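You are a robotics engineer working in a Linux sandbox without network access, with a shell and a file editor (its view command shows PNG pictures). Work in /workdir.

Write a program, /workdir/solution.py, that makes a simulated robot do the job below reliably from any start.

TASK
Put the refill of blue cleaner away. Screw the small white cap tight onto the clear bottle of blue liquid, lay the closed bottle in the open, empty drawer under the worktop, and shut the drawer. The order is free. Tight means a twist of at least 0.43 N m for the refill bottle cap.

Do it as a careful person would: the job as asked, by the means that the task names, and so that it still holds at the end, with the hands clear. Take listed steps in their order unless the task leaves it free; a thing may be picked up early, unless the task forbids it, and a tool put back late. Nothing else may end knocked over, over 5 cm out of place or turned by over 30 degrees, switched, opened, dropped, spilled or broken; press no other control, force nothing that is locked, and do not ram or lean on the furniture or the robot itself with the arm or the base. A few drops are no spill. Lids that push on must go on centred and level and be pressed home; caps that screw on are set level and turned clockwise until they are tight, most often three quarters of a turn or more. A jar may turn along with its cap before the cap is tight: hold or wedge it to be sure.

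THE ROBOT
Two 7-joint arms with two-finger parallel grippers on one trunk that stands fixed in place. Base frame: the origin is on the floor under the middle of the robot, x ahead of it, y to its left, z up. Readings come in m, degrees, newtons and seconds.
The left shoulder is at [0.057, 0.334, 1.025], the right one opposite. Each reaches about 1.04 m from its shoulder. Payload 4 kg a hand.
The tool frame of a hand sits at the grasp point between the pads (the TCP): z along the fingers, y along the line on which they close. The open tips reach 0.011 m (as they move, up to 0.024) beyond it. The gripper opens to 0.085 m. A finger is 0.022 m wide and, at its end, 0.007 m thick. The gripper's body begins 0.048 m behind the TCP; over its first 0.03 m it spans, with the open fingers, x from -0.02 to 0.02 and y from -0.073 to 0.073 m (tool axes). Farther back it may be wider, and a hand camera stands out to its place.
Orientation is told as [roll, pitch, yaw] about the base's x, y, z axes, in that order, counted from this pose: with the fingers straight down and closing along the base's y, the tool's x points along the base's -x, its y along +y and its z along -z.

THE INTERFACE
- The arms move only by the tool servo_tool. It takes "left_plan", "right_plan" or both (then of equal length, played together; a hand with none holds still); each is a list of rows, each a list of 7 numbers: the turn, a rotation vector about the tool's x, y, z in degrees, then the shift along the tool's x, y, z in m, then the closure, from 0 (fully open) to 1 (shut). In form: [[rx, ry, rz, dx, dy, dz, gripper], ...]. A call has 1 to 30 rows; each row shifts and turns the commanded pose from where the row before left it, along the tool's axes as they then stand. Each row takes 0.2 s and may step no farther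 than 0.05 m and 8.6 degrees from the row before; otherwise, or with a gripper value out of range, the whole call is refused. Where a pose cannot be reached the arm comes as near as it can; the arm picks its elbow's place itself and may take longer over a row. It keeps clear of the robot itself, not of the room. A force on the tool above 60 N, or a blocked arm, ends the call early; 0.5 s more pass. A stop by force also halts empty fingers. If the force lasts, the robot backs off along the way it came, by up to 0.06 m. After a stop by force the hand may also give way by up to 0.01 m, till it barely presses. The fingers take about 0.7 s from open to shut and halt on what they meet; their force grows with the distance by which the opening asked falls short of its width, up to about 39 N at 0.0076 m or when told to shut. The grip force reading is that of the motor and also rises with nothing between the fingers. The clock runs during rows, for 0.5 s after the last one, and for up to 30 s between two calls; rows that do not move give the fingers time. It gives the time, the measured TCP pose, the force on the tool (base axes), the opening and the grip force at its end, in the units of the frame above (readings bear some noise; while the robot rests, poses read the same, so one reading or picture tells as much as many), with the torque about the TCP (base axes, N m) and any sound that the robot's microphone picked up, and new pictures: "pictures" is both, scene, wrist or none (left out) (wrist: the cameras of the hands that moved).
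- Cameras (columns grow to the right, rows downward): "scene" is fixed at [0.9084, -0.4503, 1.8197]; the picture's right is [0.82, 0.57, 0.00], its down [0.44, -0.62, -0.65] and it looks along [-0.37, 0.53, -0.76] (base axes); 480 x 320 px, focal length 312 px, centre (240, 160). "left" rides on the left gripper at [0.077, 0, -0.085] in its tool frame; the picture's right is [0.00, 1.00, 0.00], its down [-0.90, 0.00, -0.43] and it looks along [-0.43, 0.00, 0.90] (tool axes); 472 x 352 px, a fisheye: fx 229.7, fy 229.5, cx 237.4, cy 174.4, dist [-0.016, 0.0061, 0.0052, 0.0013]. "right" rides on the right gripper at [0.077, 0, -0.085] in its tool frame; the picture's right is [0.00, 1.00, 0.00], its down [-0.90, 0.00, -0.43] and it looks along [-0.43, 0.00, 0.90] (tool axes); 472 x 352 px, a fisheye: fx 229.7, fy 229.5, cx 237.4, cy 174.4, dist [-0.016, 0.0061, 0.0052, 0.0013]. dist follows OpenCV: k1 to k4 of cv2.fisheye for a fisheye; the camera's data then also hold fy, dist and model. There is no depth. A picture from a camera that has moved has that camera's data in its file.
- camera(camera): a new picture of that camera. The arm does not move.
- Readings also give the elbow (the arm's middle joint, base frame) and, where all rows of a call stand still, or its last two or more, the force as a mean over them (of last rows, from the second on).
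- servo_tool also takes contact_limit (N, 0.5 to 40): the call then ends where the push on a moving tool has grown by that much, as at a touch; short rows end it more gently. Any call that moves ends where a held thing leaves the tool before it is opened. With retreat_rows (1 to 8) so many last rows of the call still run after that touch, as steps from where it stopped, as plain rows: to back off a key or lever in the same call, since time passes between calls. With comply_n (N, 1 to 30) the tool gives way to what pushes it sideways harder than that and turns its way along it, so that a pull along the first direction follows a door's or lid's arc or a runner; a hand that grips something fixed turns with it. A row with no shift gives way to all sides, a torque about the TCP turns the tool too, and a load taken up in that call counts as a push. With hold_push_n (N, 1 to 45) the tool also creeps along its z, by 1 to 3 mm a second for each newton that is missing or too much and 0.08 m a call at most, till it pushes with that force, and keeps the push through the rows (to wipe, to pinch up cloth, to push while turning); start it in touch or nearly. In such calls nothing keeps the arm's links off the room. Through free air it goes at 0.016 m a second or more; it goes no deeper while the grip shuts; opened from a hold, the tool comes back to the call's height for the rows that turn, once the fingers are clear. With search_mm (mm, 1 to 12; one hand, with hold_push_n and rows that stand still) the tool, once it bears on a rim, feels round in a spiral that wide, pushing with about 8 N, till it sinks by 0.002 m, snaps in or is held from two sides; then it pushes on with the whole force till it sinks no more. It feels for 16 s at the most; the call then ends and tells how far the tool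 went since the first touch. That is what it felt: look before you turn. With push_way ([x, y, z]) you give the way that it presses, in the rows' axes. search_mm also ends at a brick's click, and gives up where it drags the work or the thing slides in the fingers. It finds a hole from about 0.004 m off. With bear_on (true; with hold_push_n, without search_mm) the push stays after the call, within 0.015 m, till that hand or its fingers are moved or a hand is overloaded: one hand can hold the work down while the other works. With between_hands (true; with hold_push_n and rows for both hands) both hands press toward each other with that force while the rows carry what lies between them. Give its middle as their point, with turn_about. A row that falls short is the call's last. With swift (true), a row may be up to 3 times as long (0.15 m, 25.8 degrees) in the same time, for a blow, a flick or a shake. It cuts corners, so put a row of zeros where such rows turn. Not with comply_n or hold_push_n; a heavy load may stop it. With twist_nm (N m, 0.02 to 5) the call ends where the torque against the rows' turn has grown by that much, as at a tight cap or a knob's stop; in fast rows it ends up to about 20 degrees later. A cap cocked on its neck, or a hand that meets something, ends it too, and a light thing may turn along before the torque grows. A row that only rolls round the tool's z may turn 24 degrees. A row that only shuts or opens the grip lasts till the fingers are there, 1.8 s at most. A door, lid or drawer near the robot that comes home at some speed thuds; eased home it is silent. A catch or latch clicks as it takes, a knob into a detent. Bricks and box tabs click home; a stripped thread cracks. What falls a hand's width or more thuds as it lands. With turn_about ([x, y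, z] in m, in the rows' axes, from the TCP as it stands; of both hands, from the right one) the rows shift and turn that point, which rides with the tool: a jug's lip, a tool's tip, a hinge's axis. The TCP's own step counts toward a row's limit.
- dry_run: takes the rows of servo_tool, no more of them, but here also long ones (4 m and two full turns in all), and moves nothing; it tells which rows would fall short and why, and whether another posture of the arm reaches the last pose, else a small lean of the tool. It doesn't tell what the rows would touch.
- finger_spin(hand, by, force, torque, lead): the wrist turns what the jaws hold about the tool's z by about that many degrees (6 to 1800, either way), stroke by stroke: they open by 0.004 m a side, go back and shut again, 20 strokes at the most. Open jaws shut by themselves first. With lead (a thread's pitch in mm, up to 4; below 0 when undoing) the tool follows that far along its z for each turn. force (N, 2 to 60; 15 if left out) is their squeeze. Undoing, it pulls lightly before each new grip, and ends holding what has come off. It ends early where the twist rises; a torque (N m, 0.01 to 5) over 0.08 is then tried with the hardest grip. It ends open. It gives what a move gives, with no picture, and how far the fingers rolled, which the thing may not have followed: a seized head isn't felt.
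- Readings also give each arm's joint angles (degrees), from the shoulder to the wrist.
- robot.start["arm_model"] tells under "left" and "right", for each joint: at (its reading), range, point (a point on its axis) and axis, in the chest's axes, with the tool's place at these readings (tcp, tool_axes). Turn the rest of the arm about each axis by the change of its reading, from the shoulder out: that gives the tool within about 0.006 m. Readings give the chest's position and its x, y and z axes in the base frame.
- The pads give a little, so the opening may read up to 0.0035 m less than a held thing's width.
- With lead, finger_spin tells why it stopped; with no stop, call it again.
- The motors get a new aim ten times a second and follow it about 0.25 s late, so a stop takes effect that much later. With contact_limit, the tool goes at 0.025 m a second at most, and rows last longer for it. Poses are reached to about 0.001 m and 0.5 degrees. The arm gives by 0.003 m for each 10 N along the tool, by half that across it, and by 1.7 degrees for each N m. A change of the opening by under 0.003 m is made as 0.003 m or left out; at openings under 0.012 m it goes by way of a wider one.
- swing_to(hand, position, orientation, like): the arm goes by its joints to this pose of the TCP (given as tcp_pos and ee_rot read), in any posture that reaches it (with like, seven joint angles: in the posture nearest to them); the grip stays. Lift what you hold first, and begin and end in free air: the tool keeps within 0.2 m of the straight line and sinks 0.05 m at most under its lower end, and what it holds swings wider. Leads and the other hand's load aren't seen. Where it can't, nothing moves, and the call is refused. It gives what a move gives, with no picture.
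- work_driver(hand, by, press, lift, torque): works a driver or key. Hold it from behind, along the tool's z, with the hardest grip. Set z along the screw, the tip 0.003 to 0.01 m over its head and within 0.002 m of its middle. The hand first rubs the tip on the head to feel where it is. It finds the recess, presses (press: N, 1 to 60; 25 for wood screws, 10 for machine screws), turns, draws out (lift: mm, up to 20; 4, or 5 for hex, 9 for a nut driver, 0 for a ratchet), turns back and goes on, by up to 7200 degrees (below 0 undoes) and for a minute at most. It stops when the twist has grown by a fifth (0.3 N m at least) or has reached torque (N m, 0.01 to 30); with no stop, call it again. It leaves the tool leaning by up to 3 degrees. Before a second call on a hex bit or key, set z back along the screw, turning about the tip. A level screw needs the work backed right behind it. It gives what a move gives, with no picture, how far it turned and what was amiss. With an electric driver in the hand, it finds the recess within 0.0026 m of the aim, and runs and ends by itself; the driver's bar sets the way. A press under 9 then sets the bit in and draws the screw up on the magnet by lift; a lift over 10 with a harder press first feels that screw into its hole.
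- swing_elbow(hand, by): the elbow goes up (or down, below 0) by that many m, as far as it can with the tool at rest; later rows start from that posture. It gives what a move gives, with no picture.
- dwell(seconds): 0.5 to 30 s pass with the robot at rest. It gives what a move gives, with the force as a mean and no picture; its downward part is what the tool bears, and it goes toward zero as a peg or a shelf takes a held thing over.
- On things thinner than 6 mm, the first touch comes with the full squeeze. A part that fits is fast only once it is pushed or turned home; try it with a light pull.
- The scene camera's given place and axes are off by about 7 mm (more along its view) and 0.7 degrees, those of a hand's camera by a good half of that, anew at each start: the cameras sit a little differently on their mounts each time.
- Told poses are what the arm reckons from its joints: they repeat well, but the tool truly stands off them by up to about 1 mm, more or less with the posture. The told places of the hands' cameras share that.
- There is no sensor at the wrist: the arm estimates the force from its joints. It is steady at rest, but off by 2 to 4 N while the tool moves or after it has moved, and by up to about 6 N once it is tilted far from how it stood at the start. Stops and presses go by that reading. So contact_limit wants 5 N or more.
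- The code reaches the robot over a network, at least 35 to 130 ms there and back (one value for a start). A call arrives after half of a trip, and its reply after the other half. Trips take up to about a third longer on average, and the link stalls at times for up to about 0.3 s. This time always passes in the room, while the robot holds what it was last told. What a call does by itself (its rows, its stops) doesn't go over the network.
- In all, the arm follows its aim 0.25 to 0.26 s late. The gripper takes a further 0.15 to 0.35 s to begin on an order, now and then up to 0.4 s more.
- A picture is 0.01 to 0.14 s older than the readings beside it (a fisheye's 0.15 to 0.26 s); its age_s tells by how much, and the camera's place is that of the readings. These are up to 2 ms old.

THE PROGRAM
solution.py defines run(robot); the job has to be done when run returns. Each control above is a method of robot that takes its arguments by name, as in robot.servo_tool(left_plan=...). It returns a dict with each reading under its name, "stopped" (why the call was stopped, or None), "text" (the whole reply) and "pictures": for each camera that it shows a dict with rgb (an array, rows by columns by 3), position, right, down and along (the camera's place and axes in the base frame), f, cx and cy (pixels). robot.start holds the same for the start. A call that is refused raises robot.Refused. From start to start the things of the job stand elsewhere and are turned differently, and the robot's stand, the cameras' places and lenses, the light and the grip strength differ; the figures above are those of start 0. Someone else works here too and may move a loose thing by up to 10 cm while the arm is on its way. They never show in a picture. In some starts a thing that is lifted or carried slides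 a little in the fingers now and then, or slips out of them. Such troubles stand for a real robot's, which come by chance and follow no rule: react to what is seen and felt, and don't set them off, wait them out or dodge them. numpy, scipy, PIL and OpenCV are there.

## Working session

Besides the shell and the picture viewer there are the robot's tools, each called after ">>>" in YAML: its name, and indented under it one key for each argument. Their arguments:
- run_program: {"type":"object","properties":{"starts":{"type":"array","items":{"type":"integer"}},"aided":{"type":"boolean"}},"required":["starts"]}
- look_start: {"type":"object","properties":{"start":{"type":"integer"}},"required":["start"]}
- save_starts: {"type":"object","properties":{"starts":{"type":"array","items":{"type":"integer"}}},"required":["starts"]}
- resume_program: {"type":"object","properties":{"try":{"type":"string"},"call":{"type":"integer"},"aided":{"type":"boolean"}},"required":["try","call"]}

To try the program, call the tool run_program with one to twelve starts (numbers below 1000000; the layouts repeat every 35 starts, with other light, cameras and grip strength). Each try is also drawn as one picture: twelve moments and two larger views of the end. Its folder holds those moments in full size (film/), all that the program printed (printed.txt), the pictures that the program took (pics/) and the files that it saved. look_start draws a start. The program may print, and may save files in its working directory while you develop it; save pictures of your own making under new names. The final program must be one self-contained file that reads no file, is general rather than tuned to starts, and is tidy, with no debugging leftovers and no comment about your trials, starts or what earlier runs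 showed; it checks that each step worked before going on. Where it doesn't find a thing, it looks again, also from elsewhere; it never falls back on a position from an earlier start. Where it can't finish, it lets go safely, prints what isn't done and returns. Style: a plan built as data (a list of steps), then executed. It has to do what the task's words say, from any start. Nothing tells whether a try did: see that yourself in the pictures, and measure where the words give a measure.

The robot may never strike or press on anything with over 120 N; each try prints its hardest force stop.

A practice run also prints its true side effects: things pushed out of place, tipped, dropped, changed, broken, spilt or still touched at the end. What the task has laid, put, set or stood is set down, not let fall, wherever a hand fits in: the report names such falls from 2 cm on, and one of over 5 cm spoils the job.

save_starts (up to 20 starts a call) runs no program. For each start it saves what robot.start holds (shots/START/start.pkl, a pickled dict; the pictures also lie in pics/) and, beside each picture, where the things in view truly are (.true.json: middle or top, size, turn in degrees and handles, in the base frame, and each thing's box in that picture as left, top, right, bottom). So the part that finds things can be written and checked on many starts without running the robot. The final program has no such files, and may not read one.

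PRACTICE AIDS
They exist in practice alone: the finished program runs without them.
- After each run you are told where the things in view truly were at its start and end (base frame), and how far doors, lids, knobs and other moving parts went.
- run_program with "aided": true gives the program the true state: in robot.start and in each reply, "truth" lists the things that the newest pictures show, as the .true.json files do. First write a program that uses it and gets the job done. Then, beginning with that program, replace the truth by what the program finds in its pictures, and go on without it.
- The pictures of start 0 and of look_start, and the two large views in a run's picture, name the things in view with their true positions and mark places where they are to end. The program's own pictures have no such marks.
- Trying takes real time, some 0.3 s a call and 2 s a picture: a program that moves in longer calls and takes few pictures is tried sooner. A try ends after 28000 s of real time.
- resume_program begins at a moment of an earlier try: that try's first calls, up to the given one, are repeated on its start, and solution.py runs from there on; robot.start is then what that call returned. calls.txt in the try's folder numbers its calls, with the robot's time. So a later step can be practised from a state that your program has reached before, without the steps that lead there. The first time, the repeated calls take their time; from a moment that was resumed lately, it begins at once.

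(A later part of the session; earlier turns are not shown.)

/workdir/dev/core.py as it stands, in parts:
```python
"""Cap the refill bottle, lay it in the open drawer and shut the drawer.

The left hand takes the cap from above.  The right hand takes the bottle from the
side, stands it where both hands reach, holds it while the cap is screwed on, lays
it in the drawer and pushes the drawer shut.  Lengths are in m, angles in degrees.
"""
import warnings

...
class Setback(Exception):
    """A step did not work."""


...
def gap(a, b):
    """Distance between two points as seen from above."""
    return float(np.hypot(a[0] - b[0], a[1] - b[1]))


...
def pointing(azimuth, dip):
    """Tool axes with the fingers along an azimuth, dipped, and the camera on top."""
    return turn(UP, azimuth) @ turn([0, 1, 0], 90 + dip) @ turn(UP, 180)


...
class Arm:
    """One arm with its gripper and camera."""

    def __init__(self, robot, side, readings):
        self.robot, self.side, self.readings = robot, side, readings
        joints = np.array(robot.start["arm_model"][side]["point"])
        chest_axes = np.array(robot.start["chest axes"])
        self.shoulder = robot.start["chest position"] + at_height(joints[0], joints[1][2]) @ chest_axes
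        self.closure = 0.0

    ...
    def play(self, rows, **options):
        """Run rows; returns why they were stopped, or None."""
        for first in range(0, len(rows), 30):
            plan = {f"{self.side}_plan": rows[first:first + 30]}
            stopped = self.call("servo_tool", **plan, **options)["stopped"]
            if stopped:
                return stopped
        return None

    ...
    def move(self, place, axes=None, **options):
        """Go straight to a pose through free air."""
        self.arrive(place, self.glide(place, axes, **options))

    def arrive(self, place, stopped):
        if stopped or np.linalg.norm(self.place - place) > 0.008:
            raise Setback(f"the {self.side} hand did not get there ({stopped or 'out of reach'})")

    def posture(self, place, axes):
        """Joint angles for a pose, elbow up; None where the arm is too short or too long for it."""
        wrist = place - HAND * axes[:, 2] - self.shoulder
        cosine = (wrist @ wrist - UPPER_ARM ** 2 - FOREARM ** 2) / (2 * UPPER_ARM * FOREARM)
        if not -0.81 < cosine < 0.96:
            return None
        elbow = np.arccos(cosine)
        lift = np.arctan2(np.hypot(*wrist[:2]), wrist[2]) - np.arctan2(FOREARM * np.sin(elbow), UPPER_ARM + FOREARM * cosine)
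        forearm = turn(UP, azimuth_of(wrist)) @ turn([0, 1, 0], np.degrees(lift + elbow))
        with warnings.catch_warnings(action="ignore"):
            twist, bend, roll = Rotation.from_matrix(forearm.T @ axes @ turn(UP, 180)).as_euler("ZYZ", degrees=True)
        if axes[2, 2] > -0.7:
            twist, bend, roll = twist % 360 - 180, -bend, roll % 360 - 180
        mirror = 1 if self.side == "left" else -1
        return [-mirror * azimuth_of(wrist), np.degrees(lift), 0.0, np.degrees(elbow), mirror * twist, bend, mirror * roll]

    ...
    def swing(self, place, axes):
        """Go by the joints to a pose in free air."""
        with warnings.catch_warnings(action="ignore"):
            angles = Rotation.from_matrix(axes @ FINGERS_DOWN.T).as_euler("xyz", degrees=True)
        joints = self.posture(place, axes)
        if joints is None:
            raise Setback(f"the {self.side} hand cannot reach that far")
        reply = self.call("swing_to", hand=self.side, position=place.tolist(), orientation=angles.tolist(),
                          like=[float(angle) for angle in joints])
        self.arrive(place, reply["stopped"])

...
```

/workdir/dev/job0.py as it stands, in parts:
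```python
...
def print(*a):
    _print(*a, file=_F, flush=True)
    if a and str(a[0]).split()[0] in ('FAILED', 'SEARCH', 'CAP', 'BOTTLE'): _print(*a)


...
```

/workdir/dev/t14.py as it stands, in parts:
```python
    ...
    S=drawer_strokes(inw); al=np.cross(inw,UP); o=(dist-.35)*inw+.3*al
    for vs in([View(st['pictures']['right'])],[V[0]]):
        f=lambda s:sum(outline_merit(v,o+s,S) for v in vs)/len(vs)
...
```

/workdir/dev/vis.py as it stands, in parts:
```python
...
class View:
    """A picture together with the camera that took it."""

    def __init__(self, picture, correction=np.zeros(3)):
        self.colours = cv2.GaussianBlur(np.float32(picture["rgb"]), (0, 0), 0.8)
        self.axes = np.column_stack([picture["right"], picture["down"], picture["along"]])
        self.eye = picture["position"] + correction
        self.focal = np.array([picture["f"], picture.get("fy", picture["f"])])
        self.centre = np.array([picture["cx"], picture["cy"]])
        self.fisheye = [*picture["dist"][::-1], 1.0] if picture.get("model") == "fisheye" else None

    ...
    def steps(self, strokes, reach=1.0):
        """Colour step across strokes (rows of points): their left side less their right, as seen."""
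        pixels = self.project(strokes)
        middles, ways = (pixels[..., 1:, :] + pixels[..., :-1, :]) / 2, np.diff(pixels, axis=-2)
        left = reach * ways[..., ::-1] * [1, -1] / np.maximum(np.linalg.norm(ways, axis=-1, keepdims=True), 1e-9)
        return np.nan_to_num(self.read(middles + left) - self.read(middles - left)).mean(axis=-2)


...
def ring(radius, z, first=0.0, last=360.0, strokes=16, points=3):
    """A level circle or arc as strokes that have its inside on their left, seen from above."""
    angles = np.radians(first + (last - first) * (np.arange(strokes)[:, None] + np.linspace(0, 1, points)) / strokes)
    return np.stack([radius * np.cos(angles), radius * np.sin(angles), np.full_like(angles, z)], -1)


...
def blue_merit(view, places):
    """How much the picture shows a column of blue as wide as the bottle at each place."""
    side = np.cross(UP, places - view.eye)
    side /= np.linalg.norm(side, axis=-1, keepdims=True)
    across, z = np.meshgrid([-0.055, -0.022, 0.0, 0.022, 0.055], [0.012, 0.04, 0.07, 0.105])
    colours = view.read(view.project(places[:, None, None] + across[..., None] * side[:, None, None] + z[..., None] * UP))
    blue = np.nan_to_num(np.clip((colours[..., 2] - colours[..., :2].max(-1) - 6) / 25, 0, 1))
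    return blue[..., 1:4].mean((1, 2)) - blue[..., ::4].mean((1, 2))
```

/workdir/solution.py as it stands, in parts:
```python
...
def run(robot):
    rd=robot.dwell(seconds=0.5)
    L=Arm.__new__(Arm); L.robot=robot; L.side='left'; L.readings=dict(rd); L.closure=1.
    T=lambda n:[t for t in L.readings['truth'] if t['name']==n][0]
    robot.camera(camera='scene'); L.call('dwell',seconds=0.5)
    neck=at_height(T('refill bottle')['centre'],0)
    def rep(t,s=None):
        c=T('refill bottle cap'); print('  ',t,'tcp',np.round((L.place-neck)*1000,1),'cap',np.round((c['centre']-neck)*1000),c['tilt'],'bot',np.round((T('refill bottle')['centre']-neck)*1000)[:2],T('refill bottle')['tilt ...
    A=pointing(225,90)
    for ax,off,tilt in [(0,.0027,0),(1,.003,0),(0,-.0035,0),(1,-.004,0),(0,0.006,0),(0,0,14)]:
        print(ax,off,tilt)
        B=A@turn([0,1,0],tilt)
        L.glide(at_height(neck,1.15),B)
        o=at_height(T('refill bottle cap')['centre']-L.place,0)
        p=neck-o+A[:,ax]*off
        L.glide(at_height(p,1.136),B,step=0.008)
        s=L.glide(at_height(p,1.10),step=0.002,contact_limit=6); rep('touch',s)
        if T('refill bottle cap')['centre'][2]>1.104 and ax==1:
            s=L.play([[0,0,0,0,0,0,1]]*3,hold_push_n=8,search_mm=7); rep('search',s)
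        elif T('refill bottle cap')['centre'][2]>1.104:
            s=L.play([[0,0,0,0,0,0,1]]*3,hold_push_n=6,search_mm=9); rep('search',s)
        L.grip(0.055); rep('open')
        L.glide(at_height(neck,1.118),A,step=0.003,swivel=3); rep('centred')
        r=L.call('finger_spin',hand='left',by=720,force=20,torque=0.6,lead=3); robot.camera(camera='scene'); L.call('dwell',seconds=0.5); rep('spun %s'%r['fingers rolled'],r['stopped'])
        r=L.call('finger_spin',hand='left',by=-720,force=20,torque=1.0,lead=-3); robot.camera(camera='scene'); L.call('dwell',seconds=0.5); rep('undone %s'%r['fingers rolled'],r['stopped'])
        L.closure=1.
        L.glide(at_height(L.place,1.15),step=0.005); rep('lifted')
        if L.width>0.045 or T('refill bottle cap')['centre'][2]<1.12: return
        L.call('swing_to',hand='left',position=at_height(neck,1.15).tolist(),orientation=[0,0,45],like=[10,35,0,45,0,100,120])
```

View /workdir/dev/m1.png

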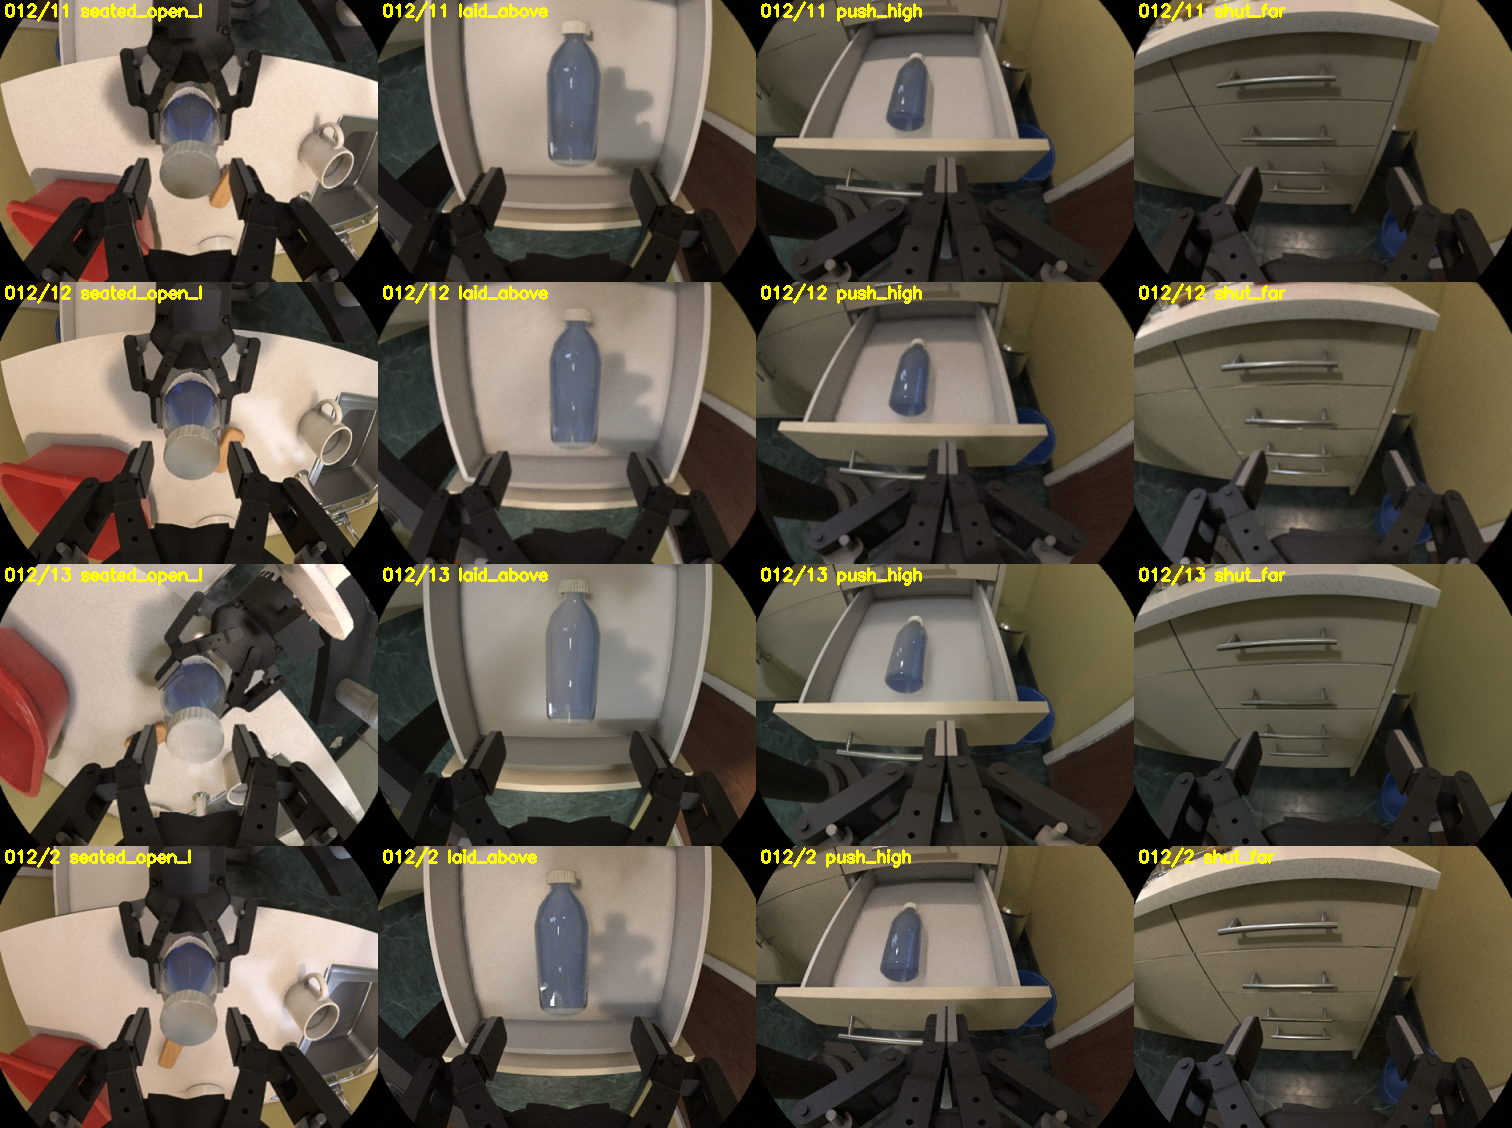

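```bash
cd /workdir; cp dev/core.py dev/core0.py; cp dev/vis.py dev/vis0.py
cat > dev/final.py <<'E'
"""Cap the refill bottle, lay it in the open drawer and shut the drawer.

The left hand takes the cap from above.  The right hand takes the bottle from the
side, stands it where both hands reach, holds it while the cap is screwed on, lays
it in the drawer and pushes the drawer shut.  Things are found by fitting their
outlines to the pictures.  Lengths are in m, angles in degrees, forces in N.
"""
import warnings
from collections import Counter, namedtuple

import cv2
import numpy as np
from scipy.spatial.transform import Rotation

UP = np.array([0.0, 0.0, 1.0])
LEVEL = np.eye(3)[:2]

# The robot; its hand as balls (x, y, z, radius) in the tool frame.
UPPER_ARM, FOREARM, HAND = 0.421, 0.314, 0.3095
FULL_OPENING = 0.085
HAND_SHAPE = np.array([[0, 0.05, -0.05, 0.025], [0, -0.05, -0.05, 0.025], [0, 0, -0.11, 0.045],
                       [0, 0, -0.17, 0.047], [0.077, 0, -0.095, 0.035]])

# The furniture and the things; the bottle's profile as (radius, height).
WORKTOP, DRAWER_FLOOR = 0.91, 0.622
CAP_RADIUS, CAP_HEIGHT, CAP_OVERLAP = 0.0191, 0.016, 0.009
BOTTLE_RADIUS, BOTTLE_HEIGHT = 0.0365, 0.192
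BOTTLE_PROFILE = [(0.0365, 0.005), (0.0365, 0.06), (0.0365, 0.127), (0.0295, 0.149), (0.0137, 0.171), (0.0137, 0.192)]
MOUTH = WORKTOP + BOTTLE_HEIGHT

# How the job is done.
CLEAR = MOUTH + 0.048                   # the left hand passes over the bottle at this height
CAP_IN_HAND = 0.017                     # the held cap's middle lies so far beyond the TCP
HIGH_GRIP, LOW_GRIP = 0.107, 0.068      # heights on the bottle: to keep it upright, to tip it
CAP_WIDTHS, BOTTLE_WIDTHS = (0.033, 0.044), (0.05, 0.075)
TWIST = 0.6                             # N m, with a margin over what counts as tight
LOOKOUTS = [(-20, 0.5), (0, 0.42), (-38, 0.5), (-10, 0.58)]     # from the left shoulder
ATTEMPTS = 5


class Setback(Exception):
    """A step did not work."""


# ---------------------------------------------------------------- geometry

def heading(azimuth):
    return np.array([np.cos(np.radians(azimuth)), np.sin(np.radians(azimuth)), 0.0])


def azimuth_of(vector):
    return float(np.degrees(np.arctan2(vector[1], vector[0])))


def at_height(point, z):
    return np.array([point[0], point[1], z])


def gap(a, b):
    """Distance between two points as seen from above."""
    return float(np.hypot(a[0] - b[0], a[1] - b[1]))


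def turn(axis, degrees):
    return Rotation.from_rotvec(np.radians(degrees) * np.asarray(axis)).as_matrix()


def pointing(azimuth, dip):
    """Tool axes with the fingers along an azimuth, dipped, and the camera on top."""
    return turn(UP, azimuth) @ turn([0, 1, 0], 90 + dip) @ turn(UP, 180)


FINGERS_DOWN = pointing(180, 90)


def room(poses, bottle):
    """The least distance between a hand in these poses and the standing bottle."""
    balls = np.array([place + HAND_SHAPE[:, :3] @ axes.T - bottle for place, axes in poses])
    radii, heights = np.transpose(BOTTLE_PROFILE)
    z = np.linspace(0, BOTTLE_HEIGHT, 25)
    aside = np.maximum(np.hypot(balls[..., :1], balls[..., 1:2]) - np.interp(z, heights, radii), 0)
    return float((np.hypot(aside, balls[..., 2:] - z) - HAND_SHAPE[:, 3:]).min())


# ---------------------------------------------------------------- seeing

class View:
    """A picture together with the camera that took it."""

    def __init__(self, picture, correction=0.0):
        self.colours = cv2.GaussianBlur(np.float32(picture["rgb"]), (0, 0), 0.8)
        self.axes = np.column_stack([picture["right"], picture["down"], picture["along"]])
        self.eye = np.array(picture["position"]) + correction
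        self.focal = np.array([picture["f"], picture.get("fy", picture["f"])])
        self.centre = np.array([picture["cx"], picture["cy"]])
        self.fisheye = [*picture["dist"][::-1], 1.0] if picture.get("model") == "fisheye" else None

    def project(self, points):
        local = (points - self.eye) @ self.axes
        radius = np.maximum(np.hypot(local[..., 0], local[..., 1]), 1e-9)
        if self.fisheye is None:
            scale = 1 / np.maximum(local[..., 2], 1e-3)
        else:
            angle = np.arctan2(radius, local[..., 2])
            scale = angle * np.polyval(self.fisheye, angle ** 2) / radius
        return local[..., :2] * scale[..., None] * self.focal + self.centre

    def read(self, pixels):
        """Colours at pixels; NaN outside the picture."""
        flat = np.float32(pixels.reshape(len(pixels), -1, 2))
        colours = cv2.remap(self.colours, flat, None, cv2.INTER_LINEAR, borderValue=(np.nan,) * 4)
        return colours.reshape(pixels.shape[:-1] + (3,))

    def blueness(self, points):
        """How blue the picture is at points, from 0 to 1."""
        colours = self.read(self.project(points))
        return np.nan_to_num(np.clip((colours[..., 2] - colours[..., :2].max(-1) - 6) / 25, 0, 1))

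    def steps(self, strokes, reach=1.0):
        """Colour step across strokes (rows of points): their left side less their right, as seen."""
        pixels = self.project(strokes)
        middles, ways = (pixels[..., 1:, :] + pixels[..., :-1, :]) / 2, np.diff(pixels, axis=-2)
        left = reach * ways[..., ::-1] * [1, -1] / np.maximum(np.linalg.norm(ways, axis=-1, keepdims=True), 1e-9)
        return np.nan_to_num(self.read(middles + left) - self.read(middles - left)).mean(axis=-2)

    def edges(self, strokes):
        """The same, less what a smooth gradient would give."""
        return self.steps(strokes, 1.2) - self.steps(strokes, 3.6) / 3


def best_place(merit, near, ways, spans, grain, finest=0.0002):
    """The place with the highest merit within the spans along the given ways; and that merit."""
    spans = np.array(spans, float)
    while True:
        grid = np.meshgrid(*[np.arange(-span, span + grain / 2, grain) for span in spans])
        places = near + np.stack(grid, -1).reshape(-1, len(spans)) @ np.array(ways)
        merits = np.concatenate([merit(part) for part in np.array_split(places, len(places) // 2000 + 1)])
        near = places[merits.argmax()]
        if grain <= finest:
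            return near, float(merits.max())
        spans, grain = np.minimum(spans, grain * 4 / 3), grain / 3


def found(thing, least, place, merit):
    if merit < least:
        raise Setback(f"{thing} is not to be seen where it was looked for")
    return place


def soften(strength, half):
    return strength / (strength + half)


def ring(radius, z, first=0.0, last=360.0, strokes=16, points=3):
    """A level circle or arc as strokes that have its inside on their left, seen from above."""
    angles = np.radians(first + (last - first) * (np.arange(strokes)[:, None] + np.linspace(0, 1, points)) / strokes)
    return np.stack([radius * np.cos(angles), radius * np.sin(angles), np.full_like(angles, z)], -1)


def outline_merit(view, places, strokes):
    return soften(np.linalg.norm(view.edges(places[:, None, None] + strokes), axis=-1), 10.0).mean(-1)


def camera_error(shots):
    """How far a hand's camera sits from its told place (tool axes), by its open fingertips."""
    corners = np.array([(0.008, 0.0426, 0.011), (0, 0.0426, 0.011), (-0.008, 0.0426, 0.011),
                        (-0.011, 0.0426, 0.008), (-0.011, 0.0426, -0.006), (-0.011, 0.0426, -0.02)])
    tips = np.array([np.linspace(corners[i], corners[i + 1], 8)[::-side] * [1, side, 1]
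                     for side in (1, -1) for i in (0, 1, 3, 4)])

    def merit(errors):
        steps = [view.steps(place + (tips - errors[:, None, None]) @ axes.T) for view, place, axes in shots]
        return np.sqrt(np.maximum(np.mean(steps, -1), 0)).mean((0, 2))
    return best_place(merit, np.zeros(3), np.eye(3), [0.012] * 3, 0.0015)[0]


def find_edge(view):
    """The worktop's front edge: the way into the worktop, and the distance from the robot."""
    def merit(lines):
        inward = np.column_stack([np.cos(2 * lines[:, 0]), np.sin(2 * lines[:, 0]), 0 * lines[:, 0]])
        along = np.cross(inward, UP)
        middle = lines[:, 1:] * inward + (along @ view.eye)[:, None] * along + WORKTOP * UP
        marks = (np.arange(-6, 6)[:, None] + np.linspace(0, 1, 4)) * 0.07
        steps = view.steps(middle[:, None, None] + marks[..., None] * along[:, None, None], 2.0).mean(-1)
        return soften(np.maximum(steps, 0), 60.0).mean(-1)
    half_angle, distance = found("the worktop's edge", 0.3,
                                 *best_place(merit, np.array([0, 0.6]), np.eye(2), [0.8, 0.35], 0.004, 0.0005))
    return heading(np.degrees(2 * half_angle)), distance


def find_drawer(views, inward, distance):
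    """The floor's point under the middle of the open drawer's front, by the top edges of front and sides."""
    frame = np.array([inward, np.cross(inward, UP), UP])
    lines = [((depth, -0.224, 0.735), (depth, 0.224, 0.735)) for depth in (0.0, 0.019)]
    lines += [((0.04, side, 0.707), (0.3, side, 0.707)) for side in (-0.192, -0.18, 0.18, 0.192)]
    strokes = np.array([np.linspace(a, b, 16) for a, b in lines]).reshape(-1, 4, 3) @ frame

    def merit(places):
        return np.mean([outline_merit(view, places, strokes) for view in views], 0)
    near = np.array([distance - 0.35, 0.3, 0.0]) @ frame
    return found("the open drawer", 0.5, *best_place(merit, near, frame[:2], [0.12, 0.6], 0.004, 0.001))


def find_cap(view, near, ways, spans, least):
    """The cap on the worktop: a plain, light disc with a sharp rim all round."""
    rim, inside = ring(CAP_RADIUS, CAP_HEIGHT), ring(0.55 * CAP_RADIUS, CAP_HEIGHT, strokes=8)

    def merit(places):
        sharp = view.edges(places[:, None, None] + rim).mean(-1)
        weaker_half = np.sort(soften(np.maximum(sharp, -0.3 * sharp), 5.0))[:, :8]
        pattern = np.linalg.norm(view.steps(places[:, None, None] + inside, 1.2), axis=-1)
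        return weaker_half.mean(-1) - soften(pattern, 12.0).mean(-1)
    grain = (view.eye[2] - WORKTOP) / 220
    return found("the cap", least, *best_place(merit, near, ways, spans, grain, 0.0004))


def fit_cap(view, near, ways, spans):
    """The middle of the lower rim of a level cap close under the camera."""
    front = azimuth_of(view.eye - near)
    strokes = np.vstack([ring(CAP_RADIUS, CAP_HEIGHT, points=4), ring(CAP_RADIUS, 0.0, front - 50, front + 50, 4, 4)])
    return found("the cap", 0.4, *best_place(lambda places: outline_merit(view, places, strokes),
                                             near, ways, spans, 0.0007))


def blue_merit(view, places):
    """How much the picture shows a column of blue as wide as the bottle at each place."""
    side = np.cross(UP, places - view.eye)
    side /= np.linalg.norm(side, axis=-1, keepdims=True)
    across, z = np.meshgrid([-0.055, -0.022, 0.0, 0.022, 0.055], [0.012, 0.04, 0.07, 0.105])
    blue = view.blueness(places[:, None, None] + across[..., None] * side[:, None, None] + z[..., None] * UP)
    return blue[..., 1:4].mean((1, 2)) - blue[..., ::4].mean((1, 2))


def find_bottle(views, near, ways, spans):
    """The foot of the standing bottle, roughly, by its blue liquid."""
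    return found("the bottle", 0.3, *best_place(lambda places: sum(blue_merit(view, places) for view in views),
                                                near, ways, spans, 0.008, 0.003))


def fit_bottle(view, near, span):
    """The foot of the standing bottle, by its flanks and the near rim of its base."""
    toward = at_height(view.eye - near, 0.0)
    distance, front = np.linalg.norm(toward), azimuth_of(toward)
    strokes = list(ring(BOTTLE_RADIUS - 0.0015, 0.001, front - 70, front + 70, 4, 6))
    for low, high in zip(BOTTLE_PROFILE, BOTTLE_PROFILE[1:]):
        radius, z = np.linspace(low, high, 14)[1:-1].reshape(2, 6, 2).transpose(2, 0, 1)
        slope = (high[0] - low[0]) / (high[1] - low[1])
        cosine = np.clip((radius + slope * (view.eye[2] - WORKTOP - z)) / distance, -1, 1)[..., None]
        for side in (1, -1):
            normal = (cosine * toward + side * np.sqrt(1 - cosine ** 2) * np.cross(UP, toward)) / distance
            strokes.extend(radius[..., None] * normal + z[..., None] * UP)

    def merit(places):
        return outline_merit(view, places, np.array(strokes)) * (blue_merit(view, places) > 0.2)
    return found("the bottle", 0.4, *best_place(merit, near, LEVEL, [span, span], 0.001))


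# ---------------------------------------------------------------- moving

class Arm:
    """One arm with its gripper and camera."""

    def __init__(self, robot, side, readings):
        self.robot, self.side, self.readings = robot, side, readings
        joints = np.array(robot.start["arm_model"][side]["point"])
        chest_axes = np.array(robot.start["chest axes"])
        self.shoulder = robot.start["chest position"] + at_height(joints[0], joints[1][2]) @ chest_axes
        self.closure = 0.0
        self.shots, self.camera_error = [], np.zeros(3)

    @property
    def place(self):
        return np.array(self.readings[f"{self.side}_tcp_pos"], float)

    @property
    def axes(self):
        return Rotation.from_euler("xyz", self.readings[f"{self.side}_ee_rot"], degrees=True).as_matrix() @ FINGERS_DOWN

    def holds(self, widths):
        return self.closure == 1.0 and widths[0] < self.readings[f"{self.side}_width"] < widths[1]

    def bearing(self, point):
        return azimuth_of(point - self.shoulder)

    def out(self, azimuth, distance, z):
        return at_height(self.shoulder + distance * heading(azimuth), z)

    def look(self, calibrate=False):
        """A new picture; to calibrate the camera by it, the fingers must be wide open."""
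        picture = self.robot.camera(camera=self.side)["pictures"][self.side]
        if calibrate:
            self.shots.append((View(picture), self.place, self.axes))
            self.camera_error = camera_error(self.shots[-3:])
        return View(picture, self.axes @ self.camera_error)

    def call(self, control, **arguments):
        reply = getattr(self.robot, control)(**arguments)
        self.readings.update({"heard": None, **reply})
        return reply

    def play(self, rows, **options):
        """Run rows; returns why they were stopped, or None."""
        for first in range(0, len(rows), 30):
            plan = {f"{self.side}_plan": rows[first:first + 30]}
            stopped = self.call("servo_tool", **plan, **options)["stopped"]
            if stopped:
                return stopped
        return None

    def glide(self, place, axes=None, step=0.03, **options):
        """Go straight toward a pose; returns why the arm was stopped, or None."""
        start = self.axes
        shift = place - self.place
        twist = np.zeros(3) if axes is None else Rotation.from_matrix(start.T @ axes).as_rotvec(degrees=True)
        count = int(max(np.linalg.norm(shift) / step, np.linalg.norm(twist) / 4)) + 1
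        rows = [[*twist / count, *shift / count @ start @ turn(twist, i / count), self.closure] for i in range(count)]
        return self.play(np.array(rows).tolist(), **options)

    def move(self, place, axes=None, **options):
        """Go straight to a pose through free air."""
        self.arrive(place, self.glide(place, axes, **options))

    def touch(self, place, force):
        """Go slowly toward a place, until the hand or what it holds meets something."""
        if not self.glide(place, step=0.003, contact_limit=force):
            raise Setback(f"the {self.side} hand met nothing where it should have")

    def arrive(self, place, stopped):
        if stopped or np.linalg.norm(self.place - place) > 0.008:
            raise Setback(f"the {self.side} hand did not get there ({stopped or 'out of reach'})")

    def posture(self, place, axes):
        """Joint angles for a pose, elbow up; None where the arm is too short or too long for it."""
        wrist = place - HAND * axes[:, 2] - self.shoulder
        cosine = (wrist @ wrist - UPPER_ARM ** 2 - FOREARM ** 2) / (2 * UPPER_ARM * FOREARM)
        if not -0.81 < cosine < 0.96:
            return None
        elbow = np.arccos(cosine)
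        lift = (np.arctan2(np.hypot(*wrist[:2]), wrist[2])
                - np.arctan2(FOREARM * np.sin(elbow), UPPER_ARM + FOREARM * cosine))
        forearm = turn(UP, azimuth_of(wrist)) @ turn([0, 1, 0], np.degrees(lift + elbow))
        with warnings.catch_warnings(action="ignore"):
            twist, bend, roll = Rotation.from_matrix(forearm.T @ axes @ turn(UP, 180)).as_euler("ZYZ", degrees=True)
        if axes[2, 2] > -0.6:
            twist, bend, roll = twist % 360 - 180, -bend, roll % 360 - 180
        mirror = 1 if self.side == "left" else -1
        return [-mirror * azimuth_of(wrist), np.degrees(lift), 0, np.degrees(elbow), mirror * twist, bend, mirror * roll]

    def reaches(self, place, axes):
        joints = self.posture(place, axes)
        return joints is not None and abs(joints[5]) < 114 and abs(joints[6]) < 165

    def from_above(self, place, yaw):
        """The pose at a place with level jaws and the fingers as steep as the arm allows, or None."""
        leaning = (pointing(yaw, 90 + lean) for lean in sorted(range(-45, 46, 3), key=abs))
        return next(((place, axes) for axes in leaning if self.reaches(place, axes)), None)

    def swing(self, place, axes):
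        """Go by the joints to a pose in free air."""
        with warnings.catch_warnings(action="ignore"):
            angles = Rotation.from_matrix(axes @ FINGERS_DOWN.T).as_euler("xyz", degrees=True)
        joints = self.posture(place, axes)
        if joints is None:
            raise Setback(f"the {self.side} hand cannot reach that far")
        reply = self.call("swing_to", hand=self.side, position=place.tolist(), orientation=angles.tolist(),
                          like=[float(angle) for angle in joints])
        self.arrive(place, reply["stopped"])

    def grip(self, opening):
        self.closure = 1.0 - opening / FULL_OPENING
        self.play([[0.0] * 6 + [self.closure]])


# ---------------------------------------------------------------- the job

class Job:
    """What is known of the scene and of the work so far, and the steps of the job."""

    def __init__(self, robot):
        self.robot, self.readings = robot, dict(robot.start)
        self.left, self.right = Arm(robot, "left", self.readings), Arm(robot, "right", self.readings)
        self.origin = self.inward = self.along = self.front = None      # the worktop's edge over the drawer
        self.cap = self.bottle = None                                   # where they last stood
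        self.yaw = self.cap_axes = None                                 # how the cap was taken
        self.way_back = []                                              # of the right hand, out of the drawer
        self.attempt = self.turned = 0
        self.capped = self.tight = self.laid = self.shut = False

    def at(self, depth, along, z):
        """A point so far in from the worktop's edge and so far right of the drawer's middle."""
        return at_height(self.origin + depth * self.inward + along * self.along, z)

    def depth(self, point):
        return float((point - self.origin) @ self.inward)

    def within_left_reach(self, distance, z):
        """The point near the worktop's edge at this distance from the left shoulder."""
        depth = 0.075 - self.depth(self.left.shoulder)
        along = np.sqrt(max(distance ** 2 - depth ** 2, 0.0))
        return at_height(self.left.shoulder + depth * self.inward + along * self.along, z)

    def scene(self):
        return View(self.robot.camera(camera="scene")["pictures"]["scene"])

    def overview(self):
        """A picture of the worktop from the left hand, from elsewhere at each attempt."""
        azimuth, distance = LOOKOUTS[self.attempt % len(LOOKOUTS)]
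        self.left.swing(self.left.out(azimuth, distance, WORKTOP + 0.31), pointing(azimuth, 60))
        return self.left.look()

    def ready_pose(self, azimuth=None):
        """The right hand level before the worktop, facing the drawer unless told otherwise."""
        azimuth = self.right.bearing(self.at(-0.15, 0, 0)) if azimuth is None else azimuth
        return self.right.out(azimuth, 0.59, WORKTOP + 0.14), pointing(azimuth, 0)

    def survey(self):
        view = self.overview()
        inward, distance = find_edge(view)
        drawer = find_drawer([view, self.right.look()], inward, distance)
        self.inward, self.along, self.front = inward, np.cross(inward, UP), drawer @ inward - distance
        self.origin = drawer - self.front * inward
        self.right.swing(*self.ready_pose())
        self.right.look(calibrate=True)

    # The bottle.

    def sight_bottle(self, *views):
        views = [self.scene(), self.right.look(), *views]
        return find_bottle(views, self.at(0.2, -0.1, WORKTOP), [self.inward, self.along], [0.19, 0.5])

    def grasp_bottle(self, height):
        """Take the standing bottle from the side, looking at it again on the way."""
        right = self.right
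        if self.attempt:
            right.move(*self.ready_pose(right.bearing(self.bottle) + 8 * (-1) ** self.attempt))
        self.bottle = self.sight_bottle()
        for back, span in ((0.14, 0.04), (0.08, 0.02)):
            azimuth = right.bearing(self.bottle)
            distance = max(gap(self.bottle, right.shoulder) - back, 0.57)
            right.move(right.out(azimuth, distance, WORKTOP + HIGH_GRIP), pointing(azimuth, 0))
            self.bottle = fit_bottle(right.look(calibrate=True), self.bottle, span)
        azimuth = right.bearing(self.bottle)
        grip = at_height(self.bottle, WORKTOP + height)
        right.move(grip - 0.06 * heading(azimuth), pointing(azimuth, 0))
        right.move(grip + 0.002 * heading(azimuth), step=0.015)
        right.grip(0.0)
        if not right.holds(BOTTLE_WIDTHS):
            raise Setback("the bottle is not between the fingers")
        self.bottle = at_height(right.place, WORKTOP)

    def carry_bottle(self, goal):
        """Lift the bottle a little and carry it upright; a stretched arm draws it in as it lifts."""
        right = self.right
        z = right.place[2] + 0.02
        right.glide(right.out(right.bearing(right.place), min(gap(right.place, right.shoulder), 0.88), z), step=0.01)
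        if not right.holds(BOTTLE_WIDTHS):
            raise Setback("the bottle slipped out")
        right.move(at_height(goal, z), pointing(right.bearing(goal), 0), step=0.02)

    def stand_bottle(self):
        self.right.touch(self.right.place - 0.045 * UP, 6)
        self.bottle = at_height(self.right.place, WORKTOP)
        self.leave_bottle()

    def leave_bottle(self):
        right = self.right
        right.grip(FULL_OPENING)
        azimuth, distance = right.bearing(right.place), max(gap(right.place, right.shoulder) - 0.14, 0.57)
        right.move(right.out(azimuth, distance, WORKTOP + HIGH_GRIP), pointing(azimuth, 0), step=0.02)

    def bottle_in_reach(self):
        return self.bottle is not None and gap(self.bottle, self.left.shoulder) < 0.58

    def bring_bottle(self):
        self.grasp_bottle(HIGH_GRIP)
        self.carry_bottle(self.within_left_reach(0.555, WORKTOP))
        self.stand_bottle()

    def hold_bottle(self):
        self.grasp_bottle(HIGH_GRIP)

    # The cap.

    def way_to_cap(self, cap, yaw):
        """Poses from high over the cap down to the grip; None where one is out of reach."""
        poses = [self.left.from_above(cap + height * UP, yaw) for height in (0.27, 0.11, 0.06, 0.025)]
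        if None in poses:
            return None
        axes = poses[-1][1]
        lowest_corner = 0.011 * abs(axes[2, 0])
        return [*poses[:-1], (cap + (CAP_HEIGHT / 2 + lowest_corner) * UP - CAP_IN_HAND * axes[:, 2], axes)]

    def choose_yaw(self):
        """Turn the hand clear of the bottle, upright if it can be, its jaws along the worktop's edge."""
        def merit(yaw):
            way = self.way_to_cap(self.cap, yaw)
            if way is None:
                return -np.inf
            lean = sum(abs(axes[2, 0]) for _, axes in way)
            return min(room(way, self.bottle), 0.04) - 0.015 * lean - 0.005 * heading(yaw) @ self.inward
        return max(range(0, 360, 10), key=merit)

    def make_room(self):
        away = (self.bottle - self.cap) / gap(self.bottle, self.cap)
        goal = self.cap + 0.14 * away
        self.grasp_bottle(HIGH_GRIP)
        self.carry_bottle(goal + max(0.06 - self.depth(goal), 0.0) * self.inward)
        self.stand_bottle()

    def approach_cap(self, station):
        way = self.way_to_cap(self.cap, self.yaw)
        if way is None:
            raise Setback("the cap is out of reach")
        return way[station]

    def take_cap(self):
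        left = self.left
        view = self.overview()
        self.bottle = self.sight_bottle(view)
        self.cap = find_cap(view, self.at(0.18, -0.15, WORKTOP), [self.inward, self.along], [0.19, 0.45], 0.25)
        self.yaw = self.choose_yaw()
        if room([self.approach_cap(-1)], self.bottle) < 0.005:
            self.make_room()
            raise Setback("the bottle stood too close to the cap")
        for station, go in enumerate((left.swing, left.move, left.move)):
            go(*self.approach_cap(station))
            view = left.look(calibrate=True)
            self.cap = find_cap(view, self.cap, LEVEL, [0.02, 0.02], 0.16)
            bottle = self.sight_bottle(view)
            if gap(bottle, self.bottle) > 0.03 and room([self.approach_cap(-1)], bottle) < 0.005:
                raise Setback("the bottle has come in the way")
        place, self.cap_axes = self.approach_cap(-1)
        left.grip(0.066)
        left.move(place, self.cap_axes, step=0.005, contact_limit=8)
        left.grip(0.0)
        if not left.holds(CAP_WIDTHS):
            raise Setback("the cap is not between the fingers")
        self.clear_left()

    def clear_left(self):
        """Raise the left hand over the bottle and let it wait at the side, over the worktop."""
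        left = self.left
        if left.place[2] < CLEAR - 0.01:
            over = at_height(left.place, CLEAR)
            left.arrive(left.place, left.glide(*(left.from_above(over, self.yaw) or [over])))
        if left.holds(CAP_WIDTHS):
            left.move(self.within_left_reach(0.42, CLEAR + 0.03), self.cap_axes)
        else:
            left.swing(left.out(0, 0.42, CLEAR + 0.07), pointing(0, 75))

    def held_cap(self):
        left = self.left
        near = left.place + CAP_IN_HAND * left.axes[:, 2] - CAP_HEIGHT / 2 * UP
        return fit_cap(left.look(), near, left.axes.T, [0.008, 0.002, 0.009])

    def seat_cap(self):
        left = self.left
        left.move(at_height(self.bottle, CLEAR), self.cap_axes, step=0.02)
        left.move(left.place + at_height(self.bottle, MOUTH + 0.007) - self.held_cap(), step=0.008)
        left.touch(left.place - 0.028 * UP, 6)
        if not left.holds(CAP_WIDTHS):
            raise Setback("the cap slipped out")
        if self.held_cap()[2] > MOUTH - CAP_OVERLAP / 2:
            left.play([[0.0] * 6 + [1.0]] * 3, hold_push_n=8, search_mm=7)
        cap = self.held_cap()
        if cap[2] > MOUTH - CAP_OVERLAP / 3 or gap(cap, self.bottle) > 0.01:
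            raise Setback("the cap does not go over the neck")
        left.grip(0.06)
        self.capped, self.turned = True, 0

    def tighten_cap(self):
        left = self.left
        left.grip(0.06)
        upright = pointing(self.yaw, 90)
        if gap(left.place, self.bottle) > 0.02:
            left.swing(*left.from_above(at_height(self.bottle, CLEAR + 0.03), self.yaw))
        left.move(at_height(self.bottle, MOUTH + 0.016), upright, step=0.005)
        self.capped = False
        fit_cap(left.look(), at_height(self.bottle, MOUTH - CAP_OVERLAP), np.eye(3), [0.006] * 3)
        self.capped = True
        reply = left.call("finger_spin", hand="left", by=720, force=20, torque=TWIST, lead=3)
        self.turned += reply["fingers rolled"]
        if "twist" not in (reply["stopped"] or ""):
            raise Setback("the cap has not come tight")
        if self.turned < 200:
            left.call("finger_spin", hand="left", by=-720, force=20, torque=1.0, lead=-3)
        left.grip(0.0)
        on_cap = left.place
        if not left.glide(on_cap + 0.018 * UP, step=0.002, contact_limit=8):
            self.capped = False
            raise Setback("the cap has not taken the thread")
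        left.glide(on_cap, step=0.002)
        left.grip(0.07)
        self.tight = True
        self.clear_left()

    def put_cap_down(self):
        left = self.left
        for shift in (0.0, 0.08, 0.16, -0.08):
            way = self.way_to_cap(self.cap + shift * self.along + 0.02 * self.inward, self.yaw)
            if way and room(way, self.bottle) > 0.01:
                for pose in way[:-1]:
                    left.move(*pose)
                left.move(way[-1][0] + 0.012 * UP, self.cap_axes)
                left.touch(left.place - 0.025 * UP, 6)
                left.grip(0.066)
                return self.clear_left()

    # The drawer.

    def go_down(self, route):
        """Take the right hand along a route, and keep the way back."""
        for go, place, axes in route:
            self.way_back.append((go, self.right.place, self.right.axes))
            go(place, axes)

    def come_up(self):
        while self.way_back:
            go, place, axes = self.way_back[-1]
            go(place, axes)
            self.way_back.pop()

    def lies_in_drawer(self, view):
        """Whether the picture shows a bottle's worth of blue in the drawer."""
        depths, alongs = np.arange(self.front + 0.03, -0.03, 0.01), np.arange(-0.17, 0.17, 0.01)
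        points = [[self.at(depth, along, DRAWER_FLOOR + BOTTLE_RADIUS) for depth in depths] for along in alongs]
        return view.blueness(np.array(points)).sum() * 0.01 ** 2 > 0.002

    def lay_bottle(self):
        right = self.right
        if right.holds(BOTTLE_WIDTHS):
            self.leave_bottle()
        self.grasp_bottle(LOW_GRIP)
        outside, inside = self.at(-0.12, 0, WORKTOP + 0.1), self.at(self.front + 0.164, 0, WORKTOP + 0.01)
        down = pointing(azimuth_of(self.inward), 90)
        self.carry_bottle(outside)
        self.go_down([(right.move, outside, pointing(right.bearing(outside), 20)),
                      (right.swing, inside, pointing(right.bearing(inside), 70)),
                      (right.move, at_height(inside, DRAWER_FLOOR + 0.2), down),
                      (right.move, at_height(inside, DRAWER_FLOOR + 0.065), down)])
        right.touch(at_height(inside, DRAWER_FLOOR + 0.015), 10)
        right.grip(FULL_OPENING)
        right.move(at_height(inside, DRAWER_FLOOR + 0.2))
        self.laid = self.lies_in_drawer(right.look())
        self.come_up()

    def shut_drawer(self):
        right = self.right
        azimuth = azimuth_of(self.inward)
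        right.closure = 1.0
        self.go_down([(right.move, self.at(self.front - 0.07, 0.08, 0.82), pointing(azimuth, 35)),
                      (right.move, self.at(self.front - 0.07, 0.08, 0.7), pointing(azimuth, 35))])
        right.move(self.at(self.front + 0.01, 0.08, 0.7), step=0.006)
        right.move(self.at(-0.04, 0.08, 0.7), pointing(azimuth, 25), step=0.015)
        right.touch(self.at(0.045, 0.08, 0.7), 15)
        if "click" not in str(self.readings["heard"]) and self.depth(right.place) < 0:
            raise Setback("the drawer stops short")
        self.way_back.clear()
        right.move(right.place - 0.1 * self.inward)
        right.closure = 0.0
        right.move(self.at(-0.2, 0.08, 0.85))
        self.shut = True

    # After a setback.

    def regroup(self):
        """Stand the bottle down and withdraw both hands; a loose cap stays in the left one."""
        left, right = self.left, self.right
        if self.origin is None:
            return
        if self.capped or not left.holds(CAP_WIDTHS):
            left.grip(FULL_OPENING)
        self.clear_left()
        was_down = bool(self.way_back)
        self.come_up()
        if right.holds(BOTTLE_WIDTHS):
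            if was_down or self.depth(right.place) < 0.02:
                goal = self.within_left_reach(0.555, WORKTOP + LOW_GRIP + 0.03)
                right.move(goal, pointing(right.bearing(goal), 0), step=0.02)
            self.stand_bottle()
        else:
            self.leave_bottle()
        right.move(*self.ready_pose())
        if self.tight and not self.laid:
            self.laid = self.lies_in_drawer(self.scene())

    def give_up(self):
        self.regroup()
        if self.left.holds(CAP_WIDTHS):
            self.put_cap_down()


Step = namedtuple("Step", "aim action done")

PLAN = [
    Step("find the worktop and the drawer", Job.survey, lambda job: job.origin is not None),
    Step("pick up the cap", Job.take_cap, lambda job: job.capped or job.left.holds(CAP_WIDTHS)),
    Step("stand the bottle where both hands reach", Job.bring_bottle, lambda job: job.tight or job.bottle_in_reach()),
    Step("hold the bottle", Job.hold_bottle, lambda job: job.tight or job.right.holds(BOTTLE_WIDTHS)),
    Step("set the cap on the neck", Job.seat_cap, lambda job: job.capped),
    Step("screw the cap tight", Job.tighten_cap, lambda job: job.tight),
    Step("lay the bottle in the drawer", Job.lay_bottle, lambda job: job.laid),
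    Step("shut the drawer", Job.shut_drawer, lambda job: job.shut),
]


def run(robot):
    """Do the first step that is not done, until none is left or one has failed too often."""
    job, failures, upset = Job(robot), Counter(), False

    def undone():
        return [step for step in PLAN if not step.done(job)]

    while undone() and max(failures.values(), default=0) < ATTEMPTS:
        step = undone()[0]
        try:
            if upset:
                job.regroup()
                upset = False
                continue
            job.attempt = failures[step]
            step.action(job)
            if set(undone()) & set(PLAN[:PLAN.index(step) + 1]):
                raise Setback("the check after it failed")
        except (Setback, robot.Refused) as why:
            print(f"Could not {step.aim}: {why}.")
            failures[step] += 1
            upset = True
    if not undone():
        print("The bottle is capped and lies in the shut drawer.")
        return
    try:
        job.give_up()
    except (Setback, robot.Refused) as why:
        print(f"Could not withdraw the hands: {why}.")
    print("Not done: " + "; ".join(step.aim for step in undone()) + ".")
E
cat > dev/shim.py <<'E'


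# ======== practice-only logging ========
import pickle as _pk, traceback as _tb, time as _tm
_F = open('details.txt', 'w'); _T = {}; _DATA = []; _J = []
def _log(*a): print(*a, file=_F, flush=True)
def _note(r):
    for t in r.get('truth', []) or []: _T[t['name']] = t
def _r(v, n=1): return np.round(np.array(v, float) * 1000, n).tolist()
class _Robot:
    def __init__(self, robot): self._r = robot; self.start = robot.start; self.Refused = robot.Refused; _note(robot.start); self.n = 0
    def __getattr__(self, name):
        f = getattr(self._r, name)
        def g(**k):
            self.n += 1
            try: r = f(**k)
            except self.Refused as e: _log('  #%d REFUSED' % self.n, name, e); raise
            _note(r)
            if name == 'camera':
                cam = k['camera']; d = dict(r['pictures'][cam]); d['rgb'] = cv2.imencode('.png', d['rgb'])[1]
                arm = _J[0].left if cam == 'left' else _J[0].right
                fr = [x.name for x in _tb.extract_stack()[:-1] if x.name not in ('look', 'w', 'run', '_run', 'scene')][-2:]
                _DATA.append(dict(tag=cam + ':' + '/'.join(fr), n=self.n, cam=cam, pic=d, T=dict(_T), seen=[t['name'] for t in r.get('truth', []) or []], place=arm.place, axes=arm.axes, err=arm.camera_error))
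            else:
                side = k.get('hand') or ('left' if 'left_plan' in k else 'right')
                ex = {a: b for a, b in r.items() if a in ('stopped', 'heard', 'fingers rolled', 'strokes') and b}
                opt = {a: b for a, b in k.items() if a in ('contact_limit', 'search_mm', 'by')}
                _log('  #%d %.0fs' % (self.n, r['time_s']), name[:5], side, opt or '', _r(r[side + '_tcp_pos'], 0), 'w', _r(r[side + '_width']), 'F', np.round(r[side + '_ft_force']).tolist(), str(ex)[:200] if ex else '')
            return r
        return g
_found = found
def found(thing, least, place, merit):
    fn = [x.name for x in _tb.extract_stack()][-3:-1]
    t = _T.get({'the cap': 'refill bottle cap', 'the bottle': 'refill bottle', 'the open drawer': 'second sink unit drawer'}.get(thing))
    e = ''
    if t:
        c = np.array(t['centre']) - {'the cap': 0.008, 'the bottle': 0.096}.get(thing, 0) * UP
        if 'drawer' in thing: c = at_height(c - 0.209 * heading(45), 0)
        e = 'err %s tilt %s' % (_r([(place - c) @ heading(45), (place - c) @ heading(-45), (place - c)[2]]), t.get('tilt'))
    _log('FOUND' if merit >= least else 'MISSED', '/'.join(fn), 'merit %.2f' % merit, _r(place, 0), e)
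    return _found(thing, least, place, merit)
_lies = Job.lies_in_drawer
def _w(name):
    f = getattr(Job, name)
    def w(self, *a):
        _log('==', name, 'attempt', self.attempt)
        try: return f(self, *a)
        except Exception as e: _log('SETBACK', name, repr(e)); raise
    return w
PLAN = [Step(s.aim, _w(s.action.__name__), s.done) for s in PLAN]
for _n in ('regroup', 'give_up', 'make_room'): setattr(Job, _n, _w(_n))
_init = Job.__init__
def _i(self, robot): _init(self, robot); _J.append(self)
Job.__init__ = _i
_run = run
def run(robot):
    try: _run(_Robot(robot))
    finally:
        _log('END', 'yaw', _J[0].yaw, 'cam', _r(_J[0].left.camera_error), _r(_J[0].right.camera_error), 'cpu %.0f' % _tm.process_time())
        _pk.dump(_DATA, open('data.pkl', 'wb'))
E
cat dev/final.py dev/shim.py > solution.py; python -c "import ast;ast.parse(open('solution.py').read())"; python -m pyflakes dev/final.py 2>&1 | head; awk 'length>120' dev/final.py; wc -l dev/final.py
```

```text
python3.13: No module named pyflakes
        return [-mirror * azimuth_of(wrist), np.degrees(lift), 0, np.degrees(elbow), mirror * twist, bend, mirror * roll]
736 dev/final.py
```

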